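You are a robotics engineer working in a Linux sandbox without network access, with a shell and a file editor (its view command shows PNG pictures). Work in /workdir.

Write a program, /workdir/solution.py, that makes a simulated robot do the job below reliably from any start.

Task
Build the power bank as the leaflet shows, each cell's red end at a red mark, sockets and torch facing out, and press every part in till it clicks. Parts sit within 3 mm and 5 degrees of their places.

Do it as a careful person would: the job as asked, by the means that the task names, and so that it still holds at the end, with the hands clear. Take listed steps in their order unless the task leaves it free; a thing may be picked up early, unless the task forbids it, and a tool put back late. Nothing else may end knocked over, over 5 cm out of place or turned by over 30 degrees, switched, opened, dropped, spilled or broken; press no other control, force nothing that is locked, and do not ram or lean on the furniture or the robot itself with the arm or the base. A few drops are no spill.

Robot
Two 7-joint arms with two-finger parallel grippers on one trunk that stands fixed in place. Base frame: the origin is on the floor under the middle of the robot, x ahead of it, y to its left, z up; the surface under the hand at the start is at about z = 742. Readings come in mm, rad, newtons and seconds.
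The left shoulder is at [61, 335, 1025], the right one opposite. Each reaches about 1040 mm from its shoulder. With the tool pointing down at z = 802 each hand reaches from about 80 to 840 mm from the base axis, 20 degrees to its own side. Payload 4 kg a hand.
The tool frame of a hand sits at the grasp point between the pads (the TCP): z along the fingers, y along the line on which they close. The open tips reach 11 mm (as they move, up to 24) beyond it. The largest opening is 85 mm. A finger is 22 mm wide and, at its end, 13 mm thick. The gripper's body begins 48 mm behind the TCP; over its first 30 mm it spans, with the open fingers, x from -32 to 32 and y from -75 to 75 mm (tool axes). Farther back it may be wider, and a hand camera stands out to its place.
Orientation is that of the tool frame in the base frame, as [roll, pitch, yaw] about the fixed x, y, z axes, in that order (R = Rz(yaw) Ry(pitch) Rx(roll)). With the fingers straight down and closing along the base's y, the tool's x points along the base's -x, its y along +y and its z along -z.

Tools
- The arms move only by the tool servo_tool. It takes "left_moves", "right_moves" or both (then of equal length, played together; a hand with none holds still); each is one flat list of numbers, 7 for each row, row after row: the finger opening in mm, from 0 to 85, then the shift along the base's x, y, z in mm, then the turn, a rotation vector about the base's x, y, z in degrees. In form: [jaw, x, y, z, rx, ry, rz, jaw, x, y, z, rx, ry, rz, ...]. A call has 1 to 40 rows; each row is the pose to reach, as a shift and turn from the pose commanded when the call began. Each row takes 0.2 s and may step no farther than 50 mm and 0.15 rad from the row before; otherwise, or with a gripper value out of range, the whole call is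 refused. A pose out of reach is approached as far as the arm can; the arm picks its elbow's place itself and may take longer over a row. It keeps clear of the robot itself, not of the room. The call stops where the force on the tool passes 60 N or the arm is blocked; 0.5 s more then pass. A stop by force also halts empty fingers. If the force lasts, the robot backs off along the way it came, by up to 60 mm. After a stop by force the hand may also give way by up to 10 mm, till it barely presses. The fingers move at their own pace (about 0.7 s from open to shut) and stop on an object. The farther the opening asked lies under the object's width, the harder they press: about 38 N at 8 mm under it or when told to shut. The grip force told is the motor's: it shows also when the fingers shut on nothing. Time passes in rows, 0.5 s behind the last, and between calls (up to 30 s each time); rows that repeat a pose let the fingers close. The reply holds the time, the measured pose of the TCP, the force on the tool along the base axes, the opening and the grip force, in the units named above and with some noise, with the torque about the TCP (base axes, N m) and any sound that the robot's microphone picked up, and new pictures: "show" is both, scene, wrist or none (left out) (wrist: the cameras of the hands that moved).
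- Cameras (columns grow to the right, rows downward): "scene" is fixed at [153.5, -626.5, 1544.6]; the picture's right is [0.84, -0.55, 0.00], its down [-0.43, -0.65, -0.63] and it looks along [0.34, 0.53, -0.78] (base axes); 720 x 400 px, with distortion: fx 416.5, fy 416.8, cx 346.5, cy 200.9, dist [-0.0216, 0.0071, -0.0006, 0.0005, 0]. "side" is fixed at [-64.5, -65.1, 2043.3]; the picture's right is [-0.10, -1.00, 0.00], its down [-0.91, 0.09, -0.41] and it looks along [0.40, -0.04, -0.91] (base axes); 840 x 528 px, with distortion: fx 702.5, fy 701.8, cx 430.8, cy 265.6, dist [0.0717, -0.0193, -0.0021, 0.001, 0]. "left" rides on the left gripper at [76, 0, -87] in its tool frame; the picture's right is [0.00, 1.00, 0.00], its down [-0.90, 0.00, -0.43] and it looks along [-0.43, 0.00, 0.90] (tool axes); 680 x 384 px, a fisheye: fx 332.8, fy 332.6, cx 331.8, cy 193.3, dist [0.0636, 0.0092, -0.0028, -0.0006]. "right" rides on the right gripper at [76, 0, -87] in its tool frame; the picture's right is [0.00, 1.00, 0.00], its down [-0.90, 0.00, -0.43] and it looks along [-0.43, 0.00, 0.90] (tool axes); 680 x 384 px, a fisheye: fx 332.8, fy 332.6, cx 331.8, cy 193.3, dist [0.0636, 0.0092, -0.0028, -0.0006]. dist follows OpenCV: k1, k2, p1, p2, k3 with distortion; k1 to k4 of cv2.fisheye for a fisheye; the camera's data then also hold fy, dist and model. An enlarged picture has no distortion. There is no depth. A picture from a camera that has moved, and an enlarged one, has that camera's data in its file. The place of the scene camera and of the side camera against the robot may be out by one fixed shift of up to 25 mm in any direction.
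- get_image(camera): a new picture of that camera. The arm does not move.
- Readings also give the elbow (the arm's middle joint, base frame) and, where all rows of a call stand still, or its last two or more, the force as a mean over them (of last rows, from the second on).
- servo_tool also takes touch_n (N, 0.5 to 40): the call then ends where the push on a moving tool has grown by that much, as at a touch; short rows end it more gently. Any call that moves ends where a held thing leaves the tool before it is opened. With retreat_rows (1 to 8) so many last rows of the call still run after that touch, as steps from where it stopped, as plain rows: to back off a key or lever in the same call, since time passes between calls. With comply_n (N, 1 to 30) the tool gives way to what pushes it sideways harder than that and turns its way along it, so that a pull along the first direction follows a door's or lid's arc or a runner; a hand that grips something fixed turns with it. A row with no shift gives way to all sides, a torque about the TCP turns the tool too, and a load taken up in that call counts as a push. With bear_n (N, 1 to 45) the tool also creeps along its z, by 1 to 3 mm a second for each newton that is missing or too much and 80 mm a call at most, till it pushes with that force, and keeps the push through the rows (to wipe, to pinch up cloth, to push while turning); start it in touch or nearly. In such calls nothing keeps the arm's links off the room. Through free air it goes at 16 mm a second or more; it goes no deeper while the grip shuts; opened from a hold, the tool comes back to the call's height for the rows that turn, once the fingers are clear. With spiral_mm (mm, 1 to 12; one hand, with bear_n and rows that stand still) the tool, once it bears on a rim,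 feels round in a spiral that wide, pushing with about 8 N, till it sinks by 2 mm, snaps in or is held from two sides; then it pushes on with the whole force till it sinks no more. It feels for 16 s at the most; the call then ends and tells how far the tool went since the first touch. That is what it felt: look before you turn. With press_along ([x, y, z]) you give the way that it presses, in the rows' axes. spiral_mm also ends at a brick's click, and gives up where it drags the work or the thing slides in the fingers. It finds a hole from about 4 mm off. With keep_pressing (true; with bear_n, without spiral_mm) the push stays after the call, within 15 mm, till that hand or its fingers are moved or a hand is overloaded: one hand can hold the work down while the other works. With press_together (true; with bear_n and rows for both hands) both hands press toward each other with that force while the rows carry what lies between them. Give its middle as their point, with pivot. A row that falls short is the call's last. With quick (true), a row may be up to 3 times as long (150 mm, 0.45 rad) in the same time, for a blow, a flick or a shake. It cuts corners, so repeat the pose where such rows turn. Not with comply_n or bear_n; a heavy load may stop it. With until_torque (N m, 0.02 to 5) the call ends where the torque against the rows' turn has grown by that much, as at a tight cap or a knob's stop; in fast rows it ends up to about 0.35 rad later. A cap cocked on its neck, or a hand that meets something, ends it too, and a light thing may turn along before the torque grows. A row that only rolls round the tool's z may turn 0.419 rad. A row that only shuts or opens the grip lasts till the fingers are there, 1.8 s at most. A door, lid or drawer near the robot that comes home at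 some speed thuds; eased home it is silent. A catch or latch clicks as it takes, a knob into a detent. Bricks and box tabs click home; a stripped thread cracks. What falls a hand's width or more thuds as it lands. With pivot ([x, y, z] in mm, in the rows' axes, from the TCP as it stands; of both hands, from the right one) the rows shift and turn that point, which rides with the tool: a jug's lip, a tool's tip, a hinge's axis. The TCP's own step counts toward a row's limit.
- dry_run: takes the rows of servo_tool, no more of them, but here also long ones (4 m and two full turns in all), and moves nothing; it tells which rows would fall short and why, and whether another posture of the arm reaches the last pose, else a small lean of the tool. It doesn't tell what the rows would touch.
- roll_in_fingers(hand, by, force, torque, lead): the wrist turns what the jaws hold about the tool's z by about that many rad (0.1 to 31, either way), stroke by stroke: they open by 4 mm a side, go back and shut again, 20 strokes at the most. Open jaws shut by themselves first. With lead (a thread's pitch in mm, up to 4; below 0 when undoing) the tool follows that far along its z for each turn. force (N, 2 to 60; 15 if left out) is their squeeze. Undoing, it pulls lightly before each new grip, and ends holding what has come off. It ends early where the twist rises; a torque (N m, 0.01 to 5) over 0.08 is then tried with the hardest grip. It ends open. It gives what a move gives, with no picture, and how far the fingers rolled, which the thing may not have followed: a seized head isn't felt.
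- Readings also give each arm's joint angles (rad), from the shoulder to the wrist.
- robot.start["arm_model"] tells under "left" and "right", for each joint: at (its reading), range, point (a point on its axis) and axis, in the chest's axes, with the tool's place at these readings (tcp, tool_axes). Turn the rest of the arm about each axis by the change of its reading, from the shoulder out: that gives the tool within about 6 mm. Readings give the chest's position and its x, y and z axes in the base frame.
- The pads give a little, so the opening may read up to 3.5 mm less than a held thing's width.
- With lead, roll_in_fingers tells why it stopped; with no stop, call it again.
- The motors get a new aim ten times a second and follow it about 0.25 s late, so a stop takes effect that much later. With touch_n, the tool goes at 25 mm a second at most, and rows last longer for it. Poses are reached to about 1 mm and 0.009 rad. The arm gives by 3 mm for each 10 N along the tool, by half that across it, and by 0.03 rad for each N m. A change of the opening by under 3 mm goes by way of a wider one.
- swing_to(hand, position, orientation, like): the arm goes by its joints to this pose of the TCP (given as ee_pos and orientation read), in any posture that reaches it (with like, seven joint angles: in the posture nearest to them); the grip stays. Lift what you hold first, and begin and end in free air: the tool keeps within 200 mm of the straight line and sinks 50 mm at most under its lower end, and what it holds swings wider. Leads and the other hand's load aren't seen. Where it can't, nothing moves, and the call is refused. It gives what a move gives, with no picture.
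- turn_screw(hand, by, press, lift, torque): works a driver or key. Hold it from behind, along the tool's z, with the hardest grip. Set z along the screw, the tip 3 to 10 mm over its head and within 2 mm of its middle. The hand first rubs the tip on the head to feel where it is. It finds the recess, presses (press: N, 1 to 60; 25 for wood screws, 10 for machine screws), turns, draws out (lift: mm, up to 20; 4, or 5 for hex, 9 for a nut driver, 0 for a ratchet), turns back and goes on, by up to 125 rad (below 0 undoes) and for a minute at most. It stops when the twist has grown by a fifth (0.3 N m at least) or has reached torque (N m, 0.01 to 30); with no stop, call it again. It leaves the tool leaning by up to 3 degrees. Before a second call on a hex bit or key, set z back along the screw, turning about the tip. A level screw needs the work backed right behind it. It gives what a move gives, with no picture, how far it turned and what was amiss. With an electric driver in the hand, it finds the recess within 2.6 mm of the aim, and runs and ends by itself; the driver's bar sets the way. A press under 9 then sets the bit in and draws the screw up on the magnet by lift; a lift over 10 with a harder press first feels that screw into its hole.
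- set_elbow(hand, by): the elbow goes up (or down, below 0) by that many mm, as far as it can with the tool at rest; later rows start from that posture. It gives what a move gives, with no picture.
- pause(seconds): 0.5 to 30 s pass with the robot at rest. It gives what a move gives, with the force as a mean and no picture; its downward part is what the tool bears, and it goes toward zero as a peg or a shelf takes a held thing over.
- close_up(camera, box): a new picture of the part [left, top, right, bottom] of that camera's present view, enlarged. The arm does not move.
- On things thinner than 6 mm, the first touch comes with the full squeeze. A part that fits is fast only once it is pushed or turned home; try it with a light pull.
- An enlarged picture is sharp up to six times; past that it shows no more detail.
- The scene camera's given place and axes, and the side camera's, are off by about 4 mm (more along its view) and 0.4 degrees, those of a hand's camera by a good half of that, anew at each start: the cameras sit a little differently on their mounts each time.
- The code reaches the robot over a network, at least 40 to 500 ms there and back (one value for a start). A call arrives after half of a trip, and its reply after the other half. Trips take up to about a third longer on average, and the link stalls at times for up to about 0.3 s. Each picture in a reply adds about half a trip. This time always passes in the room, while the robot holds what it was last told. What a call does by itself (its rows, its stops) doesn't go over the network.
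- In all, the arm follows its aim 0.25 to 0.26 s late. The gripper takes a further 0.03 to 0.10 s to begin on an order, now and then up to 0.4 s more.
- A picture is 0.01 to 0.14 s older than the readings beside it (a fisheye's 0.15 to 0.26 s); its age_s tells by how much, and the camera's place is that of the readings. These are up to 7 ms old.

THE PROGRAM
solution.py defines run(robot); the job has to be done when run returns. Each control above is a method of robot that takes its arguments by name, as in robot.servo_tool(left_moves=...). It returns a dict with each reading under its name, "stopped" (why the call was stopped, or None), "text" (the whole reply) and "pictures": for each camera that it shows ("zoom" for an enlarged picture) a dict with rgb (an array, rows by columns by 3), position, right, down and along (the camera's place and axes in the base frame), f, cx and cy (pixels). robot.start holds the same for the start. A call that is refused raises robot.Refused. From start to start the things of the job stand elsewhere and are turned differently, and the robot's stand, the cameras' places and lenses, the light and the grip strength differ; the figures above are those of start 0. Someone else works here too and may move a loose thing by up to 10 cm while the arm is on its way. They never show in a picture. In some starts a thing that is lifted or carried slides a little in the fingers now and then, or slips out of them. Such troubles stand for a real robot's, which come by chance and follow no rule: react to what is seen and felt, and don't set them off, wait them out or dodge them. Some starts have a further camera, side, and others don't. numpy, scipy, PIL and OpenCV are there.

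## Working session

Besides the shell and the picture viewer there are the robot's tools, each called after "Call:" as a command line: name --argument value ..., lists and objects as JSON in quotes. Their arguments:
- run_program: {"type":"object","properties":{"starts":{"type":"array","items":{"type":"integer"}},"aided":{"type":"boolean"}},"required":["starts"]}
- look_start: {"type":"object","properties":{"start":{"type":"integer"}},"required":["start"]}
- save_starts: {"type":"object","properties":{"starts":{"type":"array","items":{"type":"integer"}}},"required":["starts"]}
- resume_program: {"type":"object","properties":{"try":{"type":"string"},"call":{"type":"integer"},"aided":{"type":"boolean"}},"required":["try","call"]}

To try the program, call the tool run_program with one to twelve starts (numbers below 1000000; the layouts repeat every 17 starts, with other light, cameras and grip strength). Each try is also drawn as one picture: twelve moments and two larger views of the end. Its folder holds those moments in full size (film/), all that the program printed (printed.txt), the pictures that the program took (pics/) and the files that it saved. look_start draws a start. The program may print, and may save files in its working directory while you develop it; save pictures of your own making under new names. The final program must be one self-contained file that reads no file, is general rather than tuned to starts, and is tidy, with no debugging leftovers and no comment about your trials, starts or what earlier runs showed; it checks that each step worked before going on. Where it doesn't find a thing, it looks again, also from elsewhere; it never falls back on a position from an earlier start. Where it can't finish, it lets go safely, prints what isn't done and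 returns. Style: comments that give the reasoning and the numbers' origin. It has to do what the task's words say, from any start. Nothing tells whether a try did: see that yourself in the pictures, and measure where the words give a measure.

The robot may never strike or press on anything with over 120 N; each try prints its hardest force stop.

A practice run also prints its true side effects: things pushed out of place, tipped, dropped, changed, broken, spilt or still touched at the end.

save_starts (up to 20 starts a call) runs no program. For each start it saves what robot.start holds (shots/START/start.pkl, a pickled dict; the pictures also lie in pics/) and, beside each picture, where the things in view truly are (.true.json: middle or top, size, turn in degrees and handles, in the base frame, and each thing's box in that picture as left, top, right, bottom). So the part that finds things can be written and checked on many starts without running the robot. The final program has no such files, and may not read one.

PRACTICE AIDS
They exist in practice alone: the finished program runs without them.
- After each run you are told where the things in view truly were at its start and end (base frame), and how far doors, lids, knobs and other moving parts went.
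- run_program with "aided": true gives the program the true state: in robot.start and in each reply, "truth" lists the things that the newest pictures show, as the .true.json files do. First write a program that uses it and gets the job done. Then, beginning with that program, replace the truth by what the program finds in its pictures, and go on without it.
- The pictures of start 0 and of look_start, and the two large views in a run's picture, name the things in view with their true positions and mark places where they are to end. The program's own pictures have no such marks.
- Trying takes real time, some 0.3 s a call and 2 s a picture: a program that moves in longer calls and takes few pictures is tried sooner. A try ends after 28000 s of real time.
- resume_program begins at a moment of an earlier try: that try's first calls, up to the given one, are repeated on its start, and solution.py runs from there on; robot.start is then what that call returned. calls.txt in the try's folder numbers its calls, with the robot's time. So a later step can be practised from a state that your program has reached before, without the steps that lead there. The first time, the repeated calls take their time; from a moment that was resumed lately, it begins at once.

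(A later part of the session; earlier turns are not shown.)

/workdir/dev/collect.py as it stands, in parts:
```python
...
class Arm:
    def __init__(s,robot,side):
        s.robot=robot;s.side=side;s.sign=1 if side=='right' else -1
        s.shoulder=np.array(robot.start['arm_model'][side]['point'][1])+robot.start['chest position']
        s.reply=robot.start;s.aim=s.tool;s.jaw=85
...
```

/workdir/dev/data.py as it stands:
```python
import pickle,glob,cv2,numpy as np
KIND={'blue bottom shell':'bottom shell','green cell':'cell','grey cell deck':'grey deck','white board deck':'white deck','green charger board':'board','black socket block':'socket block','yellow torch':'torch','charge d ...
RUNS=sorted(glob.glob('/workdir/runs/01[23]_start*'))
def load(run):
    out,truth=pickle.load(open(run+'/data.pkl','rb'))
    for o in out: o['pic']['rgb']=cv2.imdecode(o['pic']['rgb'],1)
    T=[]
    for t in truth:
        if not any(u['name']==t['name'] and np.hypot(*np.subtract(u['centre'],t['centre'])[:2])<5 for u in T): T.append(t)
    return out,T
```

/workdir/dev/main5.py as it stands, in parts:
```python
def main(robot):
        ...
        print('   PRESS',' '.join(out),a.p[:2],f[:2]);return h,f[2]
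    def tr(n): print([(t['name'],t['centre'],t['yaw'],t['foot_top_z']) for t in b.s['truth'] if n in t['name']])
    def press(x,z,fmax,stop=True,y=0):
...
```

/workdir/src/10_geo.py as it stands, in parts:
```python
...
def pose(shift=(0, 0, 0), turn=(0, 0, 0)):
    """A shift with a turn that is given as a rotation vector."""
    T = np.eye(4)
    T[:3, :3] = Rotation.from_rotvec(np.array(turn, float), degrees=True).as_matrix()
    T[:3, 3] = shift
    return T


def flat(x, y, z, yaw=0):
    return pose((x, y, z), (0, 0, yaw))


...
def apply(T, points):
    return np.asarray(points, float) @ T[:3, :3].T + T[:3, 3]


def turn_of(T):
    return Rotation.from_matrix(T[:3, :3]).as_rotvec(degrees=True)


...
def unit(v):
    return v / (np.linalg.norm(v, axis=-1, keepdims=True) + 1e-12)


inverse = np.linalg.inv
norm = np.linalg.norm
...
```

View /workdir/tmp/a.png

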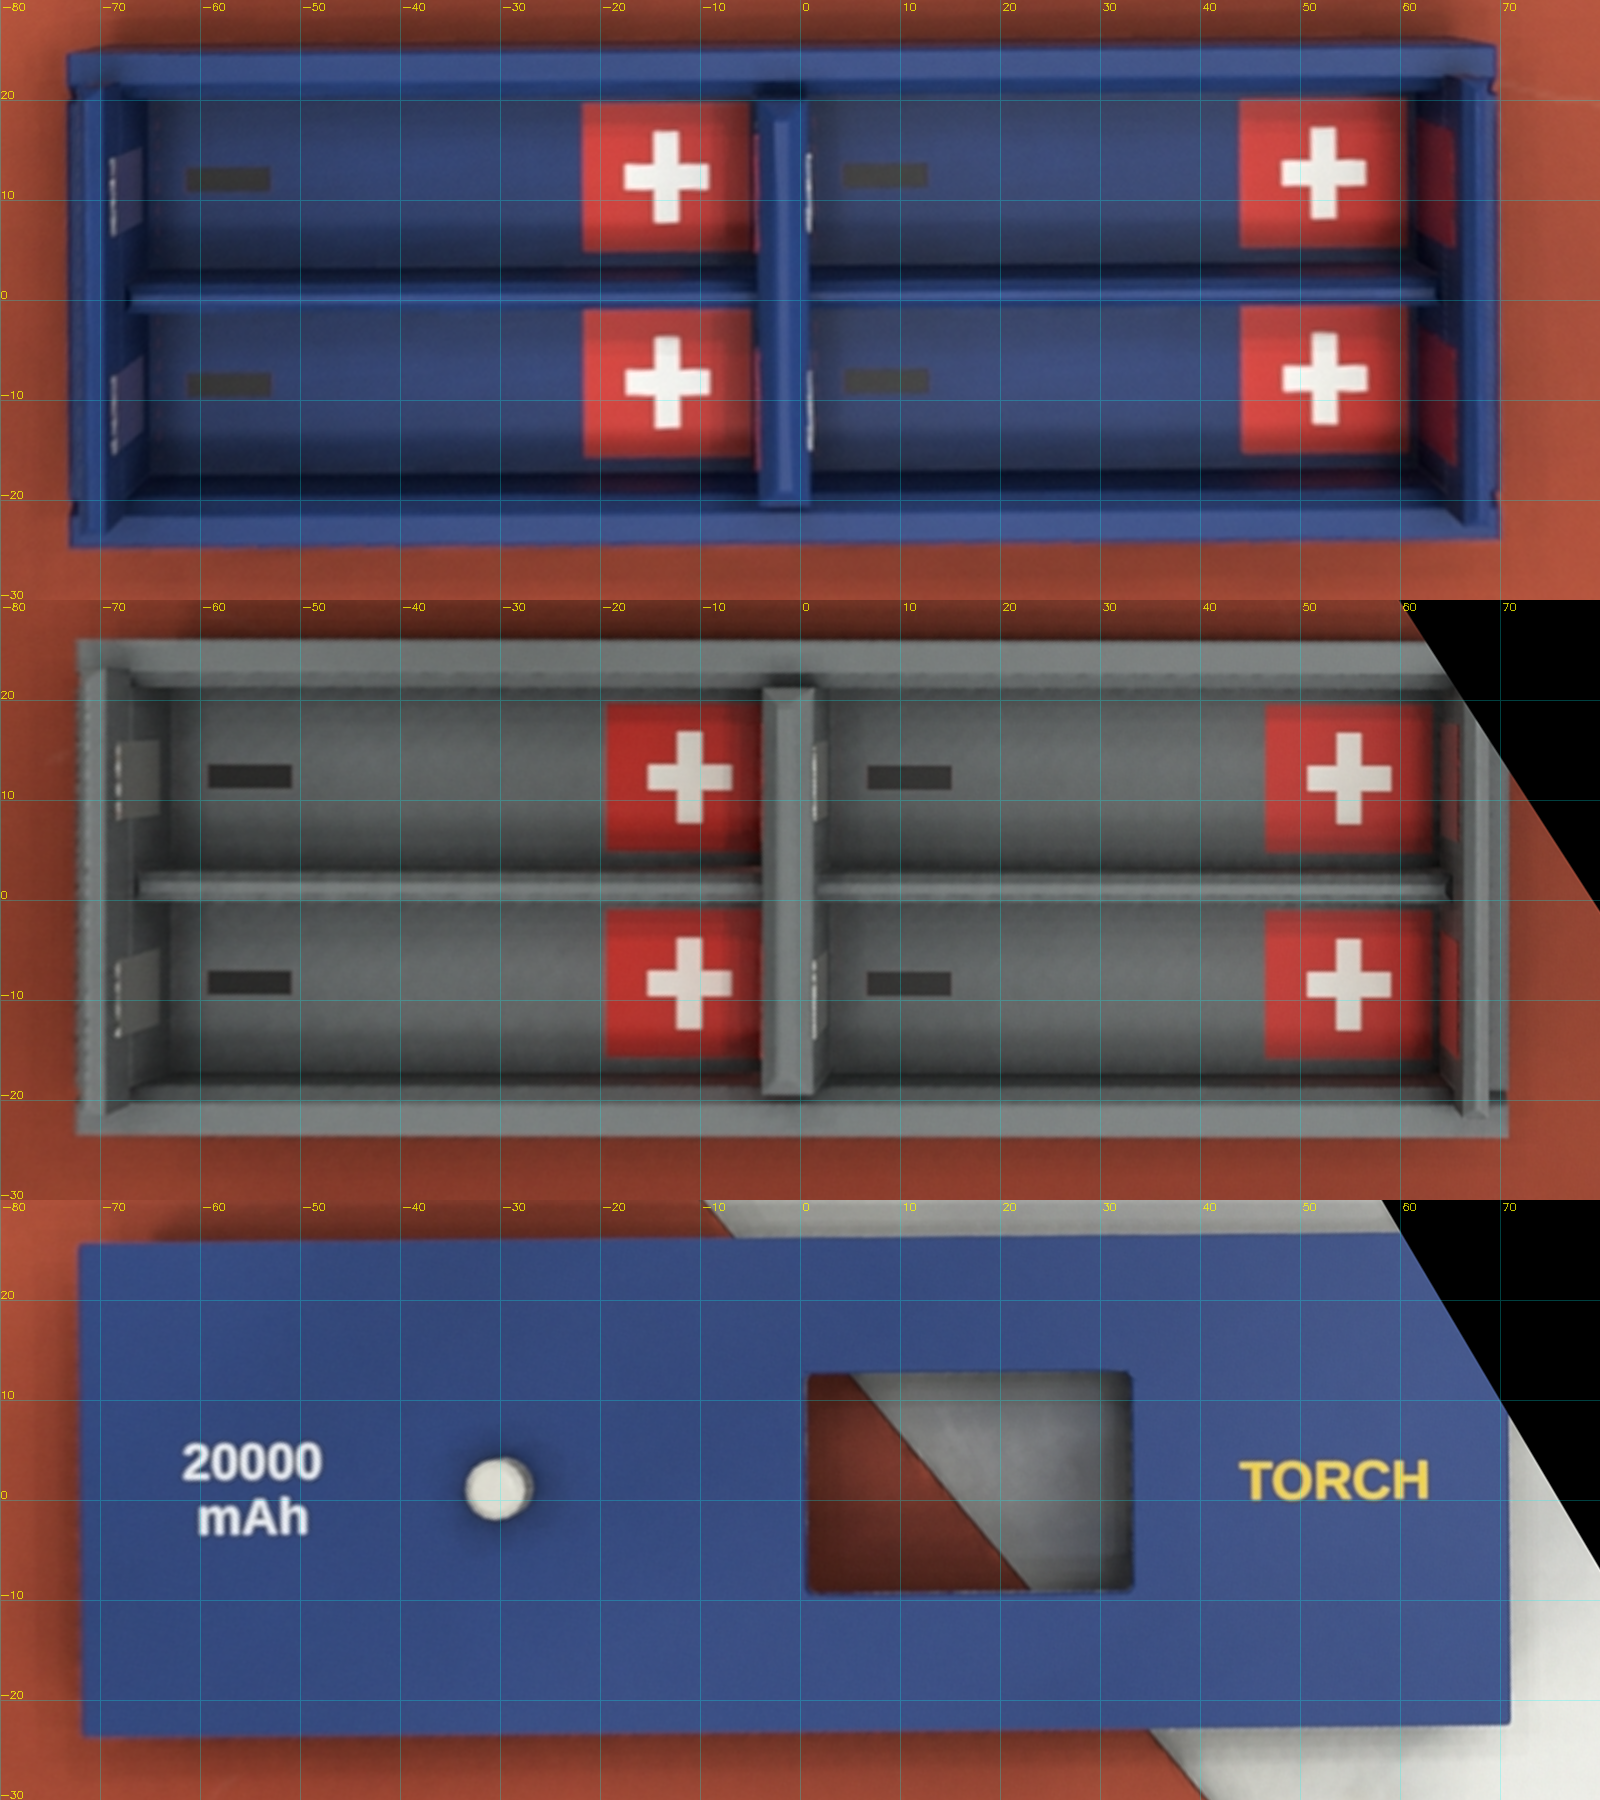

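View /workdir/tmp/b.png

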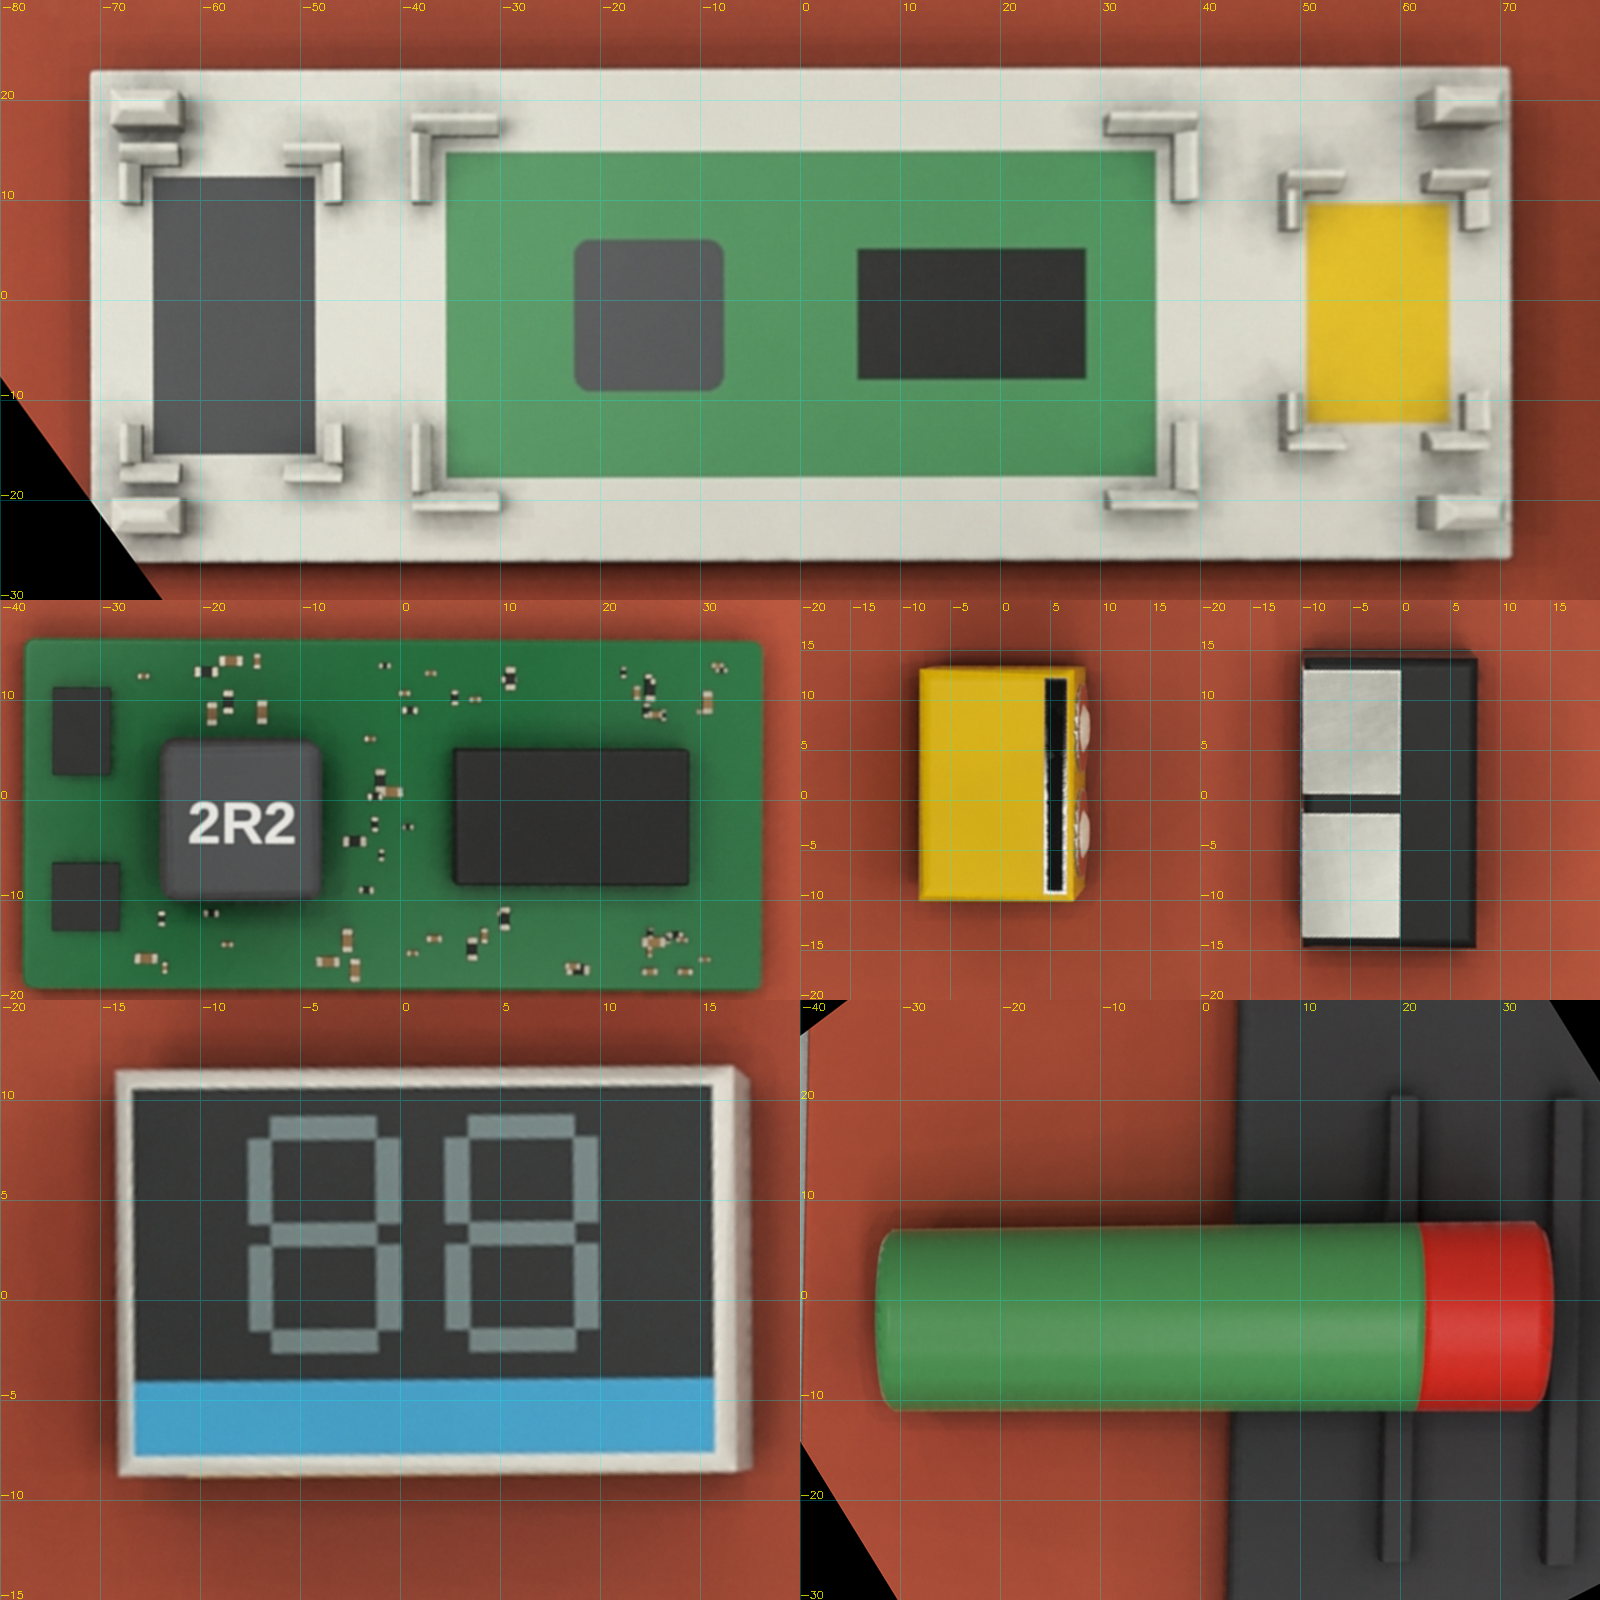

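```bash
cd /workdir && cat > src/20_shapes.py <<'E'


# ---------------------------------------------------------------- shapes
# A shape is a list of solids. Its frame has the origin in the middle of its
# underside and x toward the torch end of the finished power bank. The sizes
# were measured on close-ups of the parts.


def box(colour, x, y, z, rod=None):
    """One solid; a lone number n means -n..n. With rod = 0 or 2, it is the
    cylinder along that axis which fills the box."""
    low, high = np.array([(-v, v) if np.isscalar(v) else v for v in (x, y, z)], float).T
    return [(colour, low, high, rod)]


def decal(colour, x, y, z, layer=1):
    """A print on a level face; a higher layer lies on a lower one."""
    return box(colour, x, y, (z, z + 0.02 * layer))


def mirrored(solids, axis):
    flip = np.where(np.arange(3) == axis, -1, 1)
    return solids + [(c, np.minimum(lo * flip, hi * flip), np.maximum(lo * flip, hi * flip), rod)
                     for c, lo, hi, rod in solids]


def cell_tray(colour, floor):
    """Four bays, each with a white cross on a red mark at its +x end."""
    half = box(colour, 74, (22, 25.5), (0, floor + 9))
    for x in (-12.5, 57.5):
        half += decal('red', (x - 9, x + 9), (3, 19), floor)
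        half += decal('white', (x - 4.5, x + 4.5), (9.65, 12.35), floor, 2)
        half += decal('white', (x - 1.35, x + 1.35), (6.1, 15.9), floor, 2)
        half += decal('any', (x - 51.5, x - 42), (9.5, 12.5), floor)
    walls = (box(colour, (70.5, 74), 25.5, (0, floor + 9))
             + box(colour, (68, 71), 22, (floor, floor + 15))
             + box('any', (67.4, 68), 17, (floor + 2, floor + 13.5)))
    return (box(colour, 74, 25.5, (0, floor)) + mirrored(half, 1) + mirrored(walls, 0)
            + box(colour, 2.2, 21, (floor, floor + 15)) + box('any', 2.7, 17, (floor + 2, floor + 13.5))
            + box(colour, 68, 1.3, (floor, floor + 5)))


SHAPES = {
    'bottom shell': cell_tray('blue', 3),
    'grey deck': cell_tray('grey', 13),
    'cell': (box('green', (-32.5, 20.5), 9.2, (0, 18.4), rod=0)
             + box('red', (20.5, 32.5), 9.2, (0, 18.4), rod=0)),
    'white deck': (box('white', 74, 25.5, (0, 14))
                   + decal('green', 37, 17, 14)
                   + decal('dark', (-23.7, -8.1), 7.8, 14, 2) + decal('dark', (6, 30), 6.8, 14, 2)
                   + decal('dark', (-67.5, -50.5), 14.4, 14) + decal('yellow', (52.5, 67.5), 11.4, 14)
                   + mirrored(mirrored(box('white', (64, 71), (19.5, 22.8), (14, 18)), 0), 1)),
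    'board': (box('green', 38, 18, (0, 1.8))
              + box('dark', (-24, -8), 8, (1.8, 11)) + box('dark', (6, 30), 7, (1.8, 5))
              + box('dark', (-35.3, -29.2), (4.1, 13.2), (1.8, 2.8))
              + box('dark', (-35.3, -28.3), (-12, -4.9), (1.8, 2.8))),
    'socket block': (box('black', 9, 15, (0, 11))
                     + mirrored(decal('metal', (-9, 1.2), (1, 13.8), 11), 1)
                     + box('any', (-9.2, -9), 14, (1.5, 10.9))),
    'torch': (box('yellow', 8, 12, (0, 12)) + decal('mirror', (5, 7.3), 11.1, 12)
              + box('any', (8, 8.8), 10.5, (1, 11))),
    'display': (box('metal', 16, 10.5, (0, 10)) + decal('dark', 15, (-5.6, 9.5), 10)
                + decal('cyan', 15, (-9.5, -5.6), 10) + decal('any', 9.3, (-4.4, 8.2), 10, 2)),
    'top shell': (mirrored(box('blue', 74, (23, 25.5), (0, 16)) + box('blue', 74, (11.4, 25.5), (14, 16)), 1)
                  + box('blue', (-74, 1.1), 25.5, (14, 16)) + box('blue', (34.9, 74), 25.5, (14, 16))
                  + box('metal', (-33.2, -26.8), 3.2, (16, 20), rod=2)),
    'button': box('orange', 7.25, 7.25, (0, 8), rod=2),
}


def bounds(solids):
    return np.min([s[1] for s in solids], 0), np.max([s[2] for s in solids], 0)


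def corners(solids):
    return np.array(list(itertools.product(*zip(*bounds(solids)))))


def cast(bodies, eye, points):
    """Follows the rays from the eye through the points. A body is (solids,
    pose). Gives how far each ray gets and the colour that it meets."""
    rays = unit(points - eye)
    depth = np.full(len(rays), np.inf)
    colours = np.full(len(rays), 'none', dtype='U8')
    for solids, T in bodies:
        start, way = apply(inverse(T), eye), rays @ T[:3, :3] + 1e-9
        for colour, low, high, rod in solids:
            a, b = (low - start) / way, (high - start) / way
            near, far = np.minimum(a, b).max(1), np.maximum(a, b).min(1)
            if rod is not None:
                across = [i for i in range(3) if i != rod]
                o, d = (start - (low + high) / 2)[across], way[:, across]
                dd, od = (d * d).sum(1), d @ o
                gap = od ** 2 - dd * (o @ o - (high[1] - low[1]) ** 2 / 4)
                root = np.sqrt(np.maximum(gap, 0))
                near = np.maximum(near, (-od - root) / dd)
                far = np.where(gap > 0, np.minimum(far, (-od + root) / dd), -1)
            hit = (near <= far) & (near > 0) & (near < depth)
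            depth[hit], colours[hit] = near[hit], colour
    return depth, colours


def outline(solids, eye, pitch):
    """Points on every edge and silhouette line of the solids, seen from the
    eye (in their own frame), with the direction of the line at each."""
    points, ways = [], []

    def line(a, b):
        count = int(norm(b - a) / pitch + 0.5)
        t = (np.arange(count)[:, None] + 0.5) / max(count, 1)
        points.append(a + (b - a) * t)
        ways.append(np.tile(unit(b - a), (count, 1)))

    for _, low, high, rod in solids:
        if rod is None:
            ends = np.array(list(itertools.product(*zip(low, high))))
            for i, bit in itertools.product(range(8), (1, 2, 4)):
                if not i & bit and (i & 1 or high[2] - low[2] > 0.1):  # a decal has one outline
                    line(ends[i], ends[i | bit])
            continue
        middle, radius, axis = (low + high) / 2, (high[1] - low[1]) / 2, np.eye(3)[rod]
        half = axis * (high - low) / 2
        to_eye = (eye - middle) * (1 - axis)
        u, v = unit(to_eye), np.cross(axis, unit(to_eye))
        t = np.arange(0, 2 * np.pi, pitch / radius)[:, None]
        graze = np.arccos(min(radius / norm(to_eye), 1))
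        for side in (-1, 1):
            points.append(middle + side * half + radius * (u * np.cos(t) + v * np.sin(t)))
            ways.append(v * np.cos(t) - u * np.sin(t))
            rim = middle + radius * (u * np.cos(graze) + side * v * np.sin(graze))
            line(rim - half, rim + half)
    return np.vstack(points), np.vstack(ways)


def fingertip(opening):
    """How far the tips reach beyond the TCP; measured by touching the table."""
    return np.interp(opening, (18, 30, 40, 51, 65, 75, 85), (24.1, 23.7, 22.4, 20.8, 17.6, 14.6, 10.9))


def gripper(opening):
    """Pads, finger links and body in the tool frame, a little oversize."""
    y, z = opening / 2, fingertip(opening)
    return mirrored(box('hand', 11.5, (y, y + 8), (z - 38, z))
                    + box('hand', 14.5, (y + 1, y + 19), (z - 45, z - 14))
                    + box('hand', 20, (y, y + 27), (-60, z - 34))
                    + box('hand', 20, (0.6 * y, y + 38), (-70, -38))
                    + box('hand', 36, (0, 45), (-150, -52)), 1)
E
cat > src/30_picture.py <<'E'


# ---------------------------------------------------------------- pictures
# Typical colours, under an exposure that gives the mat its listed colour.
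PALETTE = (('mat', (172, 76, 56)), ('red', (205, 55, 50)), ('red', (205, 35, 25)),
           ('orange', (215, 85, 20)), ('yellow', (225, 180, 25)), ('green', (80, 144, 88)),
           ('green', (40, 110, 60)), ('blue', (56, 76, 132)), ('cyan', (72, 162, 205)),
           ('mirror', (120, 120, 118)))


def tint(rgb):
    """Two numbers for hue and saturation that do not depend on brightness."""
    r, g, b = np.moveaxis(np.asarray(rgb, np.float32), -1, 0)
    return np.stack([r - g, g - b], -1) / (r + g + b + 20)[..., None]


class Picture:
    """A picture with its camera's place and a 0..1 map for each colour."""

    def __init__(self, data, mount, hidden_by=()):
        self.data, self.hidden_by = data, list(hidden_by)
        self.place = np.eye(4)
        self.place[:3] = np.column_stack([data[k] for k in ('right', 'down', 'along', 'position')])
        self.place = self.place @ mount
        self.rgb = cv2.GaussianBlur(data['rgb'].astype(np.float32), (0, 0), 0.8)
        tints = tint(self.rgb)
        mat = self.rgb[norm(tints - tint(PALETTE[0][1]), axis=-1) < 0.08]
        gain = sum(PALETTE[0][1]) / np.median(mat.sum(1)) if len(mat) > 2000 else 1.0
        self.maps, total = {}, 1e-12
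        for name, colour in PALETTE:
            near = (1 + ((tints - tint(colour)) ** 2).sum(-1) / 0.06 ** 2) ** -4
            self.maps[name] = self.maps.get(name, 0) + near
            total = total + near
        for name in self.maps:
            self.maps[name] /= total
        # Colourless surfaces differ by brightness alone. Shadows blur the
        # limits, so the ranges overlap.
        level = self.rgb.mean(-1) * gain + 1
        above = lambda limit: 1 / (1 + (limit / level) ** 8)
        plain = self.maps['mirror']
        self.maps.update(white=plain * above(135), dark=plain * (1 - above(125)),
                         metal=plain * above(80), black=plain * (1 - above(80)),
                         grey=plain * above(35) * (1 - above(165)), none=plain * 0)

    @property
    def eye(self):
        return self.place[:3, 3]

    def project(self, points):
        x, y, z = np.moveaxis(apply(inverse(self.place), points), -1, 0)
        d = self.data
        if d.get('model') == 'fisheye':
            off = np.hypot(x, y) + 1e-9
            angle = np.arctan2(off, z)
            scale = angle * np.polyval([*d['dist'][::-1], 1], angle ** 2) / off
        else:
            scale = 1 / np.maximum(z, 1e-6)
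        return np.stack([d['cx'] + d['f'] * x * scale, d['cy'] + d.get('fy', d['f']) * y * scale], -1)

    def inside(self, pixels):
        return ((pixels > 1) & (pixels < np.array(self.rgb.shape[1::-1]) - 2)).all(-1)

    def read(self, layer, pixels):
        """Values of a colour map, or of an image, at a 2-D array of pixels."""
        image = self.maps[layer] if isinstance(layer, str) else layer
        return cv2.remap(image, pixels.astype(np.float32), None, cv2.INTER_LINEAR,
                         borderMode=cv2.BORDER_REPLICATE)

    def edges(self, bodies, reach):
        """Looks for the bodies' colour edges up to reach mm from where they
        should be. Gives the edge points, the direction across each edge, how
        far that way the picture has it, and how clear it is (0: not found)."""
        points, ways = [], []
        for solids, T in bodies:
            low, high = bounds(solids)
            p, w = outline(solids, apply(inverse(T), self.eye), 2.5 if high[0] > 30 else 1.2)
            points.append(apply(T, p))
            ways.append(w @ T[:3, :3].T)
        points = np.vstack(points)
        across = unit(np.cross(np.vstack(ways), points - self.eye))
        scene = list(bodies) + self.hidden_by
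        keep = self.inside(self.project(points))
        keep[keep] = cast(scene, self.eye, points[keep])[0] > norm(points[keep] - self.eye, axis=1) - 0.1
        points, across = points[keep], across[keep]
        before, after = (cast(scene, self.eye, points + s * across)[1] for s in (-0.4, 0.4))
        keep = (before != after) & ~np.isin(before, ('hand', 'any')) & ~np.isin(after, ('hand', 'any'))
        points, across, before, after = points[keep], across[keep], before[keep], after[keep]
        if not len(points):
            return points, across, np.zeros(0), np.zeros(0)

        # The colour maps tell which step along the profile is the edge ...
        step = max(0.8 * np.median(norm(points - self.eye, axis=1)) / self.data['f'], 0.15)
        window, count = max(int(0.7 / step), 2), int(reach / step) + 1
        offsets = np.arange(-count - window - 2, count + window + 3) * step
        pixels = self.project(points[:, None] + offsets[:, None] * across[:, None])
        profile = np.zeros(pixels.shape[:2])
        for colour in set(before) | set(after):
            sign = (after == colour).astype(float) - (before == colour)
            profile += sign[:, None] * self.read(str(colour), pixels)
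        profile /= np.where((before == 'none') | (after == 'none'), 1, 1.5)[:, None]
        mid = np.arange(window + 2, len(offsets) - window - 2)
        jump = sum(profile[:, mid + k] - profile[:, mid - k] for k in range(1, window + 1)) / window
        best = np.argmax(jump * (1 - 0.3 * (offsets[mid] / reach) ** 2), 1)
        rows = np.arange(len(points))
        clear = np.clip((jump[rows, best] - 0.25) / 0.35, 0, 1) * self.inside(pixels).all(1)

        # ... and the picture's own gradient where exactly it lies.
        near = mid[best][:, None] + np.arange(-window - 1, window + 2)
        colours = self.read(self.rgb, pixels)[rows[:, None], near]
        contrast = unit(colours[:, -2] - colours[:, 1])
        slope = np.maximum(((colours[:, 2:] - colours[:, :-2]) * contrast[:, None]).sum(-1), 0) ** 3 + 1e-9
        found = (slope * offsets[near[:, 1:-1]]).sum(1) / slope.sum(1)
        return points, across, found, clear


def lever(points, across, T):
    """How far each edge moves for 1 mm and 1 degree along and about T's axes."""
    R = T[:3, :3]
    return np.hstack([across @ R, np.radians(np.cross(points - T[:3, 3], across) @ R)])


def solve(levers, found, clear, off_prior, spread, reach):
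    """The step that best explains the edges and stays near the prior. Stray
    edges lose weight; a true one is trusted to about half a millimetre, as
    neighbours share their errors."""
    step = np.zeros(levers.shape[1])
    for width in np.geomspace(reach, max(reach / 6, 0.2), 8):
        weight = clear / (1 + ((found - levers @ step) / width) ** 2) ** 2 / 0.5 ** 2
        normal = levers.T @ (levers * weight[:, None]) + np.diag(1 / spread ** 2)
        step = np.linalg.solve(normal, levers.T @ (weight * found) - off_prior / spread ** 2)
    return step


def fit(parts, guess, pictures, spread, reaches=(5, 2.5, 1.2), prior=None):
    """Moves a rigid group of (solids, pose in the group) till its edges match
    the pictures. spread: how far it may be from the prior along and about its
    own axes. Gives its pose and the share of its edges that match."""
    T, prior, spread = guess, guess if prior is None else prior, np.array(spread, float)
    for reach in reaches:
        bodies = [(solids, T @ place) for solids, place in parts]
        points, across, found, clear = map(np.concatenate, zip(*(p.edges(bodies, reach) for p in pictures)))
        if len(points) < 12:
            return T, 0.0
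        levers, off = lever(points, across, T), inverse(prior) @ T
        step = solve(levers, found, clear, np.r_[off[:3, 3], turn_of(off)], spread, reach)
        T = T @ pose(step[:3], step[3:])
    return T, float(np.mean((clear > 0.3) & (abs(found - levers @ step) < 0.6)))
E
cat > dev/lib.py <<'E'
import sys,glob,os
sys.path[:0]=['/workdir/dev']
from data import *
np.set_printoptions(precision=2,suppress=True,linewidth=170)
for _f in sorted(glob.glob('/workdir/src/*.py')): exec(compile(open(_f).read(),_f,'exec'))
def truepose(t):
    k=KIND[t['name']]
    return k,flat(t['centre'][0],t['centre'][1],t['centre'][2]-9.2 if k=='cell' else t['foot_top_z'][0],t['yaw'])
def pic(o,mount=np.eye(4)): return Picture(o['pic'],mount,[(gripper(o['jaw']),o['tool'])])
def overlay(p,bodies,reach=1.2,scale=1):
    im=np.ascontiguousarray(p.data['rgb'].copy());im=cv2.resize(im,None,fx=scale,fy=scale)
    P,A,F,C=p.edges(bodies,reach)
    for u,f,c in zip((p.project(P)+.5)*scale-.5,F,C):
        col=(0,255,0) if c>.3 and abs(f)<.3 else (255,255,0) if c>.3 and abs(f)<.6 else (255,0,255) if c>.3 else (0,255,255)
        cv2.circle(im,(int(u[0]*8),int(u[1]*8)),12,col,-1,cv2.LINE_AA,3)
    return im
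def mont(ims,cols,out='tmp/a.png',size=None):
    if size: ims=[cv2.resize(i,(size,int(size*i.shape[0]/i.shape[1])),interpolation=cv2.INTER_AREA) for i in ims]
    h=max(i.shape[0] for i in ims);w=max(i.shape[1] for i in ims)
    im=np.zeros((h*((len(ims)+cols-1)//cols),w*cols,3),np.uint8)
    for k,i in enumerate(ims): im[h*(k//cols):h*(k//cols)+i.shape[0],w*(k%cols):w*(k%cols)+i.shape[1]]=i
    cv2.imwrite(out,im[...,::-1])
E
cat > tmp/a.py <<'E'
import sys,time;sys.path[:0]=['dev']
from lib import *
out,T=load(RUNS[1]);ims=[];seen=set()
for t in T:
    k,G=truepose(t)
    if k in seen: continue
    c=np.array(t['centre']);cand=[o for o in out if o['tag'] in('look_z','cal_z')]
    o=min(cand,key=lambda o:np.hypot(*(Picture.project(type('P',(),dict(data=o['pic'],place=np.vstack([np.column_stack([o['pic'][k] for k in ('right','down','along','position')]),[0,0,0,1]]))),c)-340)))
    seen.add(k);t0=time.time();p=pic(o);t1=time.time()
    F,q=fit([(SHAPES[k],np.eye(4))],G,[p],(10,10,10,2,2,10),(6,3,1.5,1.2));t2=time.time()
    d=inverse(G)@F;print(k,F[:3,3]-G[:3,3],turn_of(d),round(q,2),round(t1-t0,2),round(t2-t1,2))
    ims.append(overlay(p,[(SHAPES[k],F)]))
mont(ims,3,size=560)
E
python3 tmp/a.py
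```

```text
bottom shell [ 0.27  0.56 -4.61] [ 4.58 -0.13 -0.29] 0.85 0.38 0.28
cell [-2.04 -1.67 -3.43] [ 0.01 -0.28  0.16] 0.96 0.29 0.04
grey deck [ 0.72 -0.24 -1.66] [-0.41 -0.82  0.03] 0.92 0.36 0.23
white deck [ 0.94 -0.85 -4.54] [-0.27 -0.04  0.33] 0.99 0.29 0.12
board [ 0.59 -0.15 -3.3 ] [ 2.1  -0.45 -0.12] 0.97 0.33 0.08
socket block [ 0.62  0.82 -4.32] [3.04 0.91 0.68] 1.0 0.32 0.07
torch [ 0.61 -0.45 -3.16] [ 0.05 -0.14 -0.21] 1.0 0.33 0.05
display [ 1.04 -0.49 -4.24] [-0.79  1.15 -0.45] 1.0 0.33 0.06
top shell [ 0.42  0.07 -3.26] [ 3.19 -0.25  0.1 ] 0.99 0.32 0.13
```

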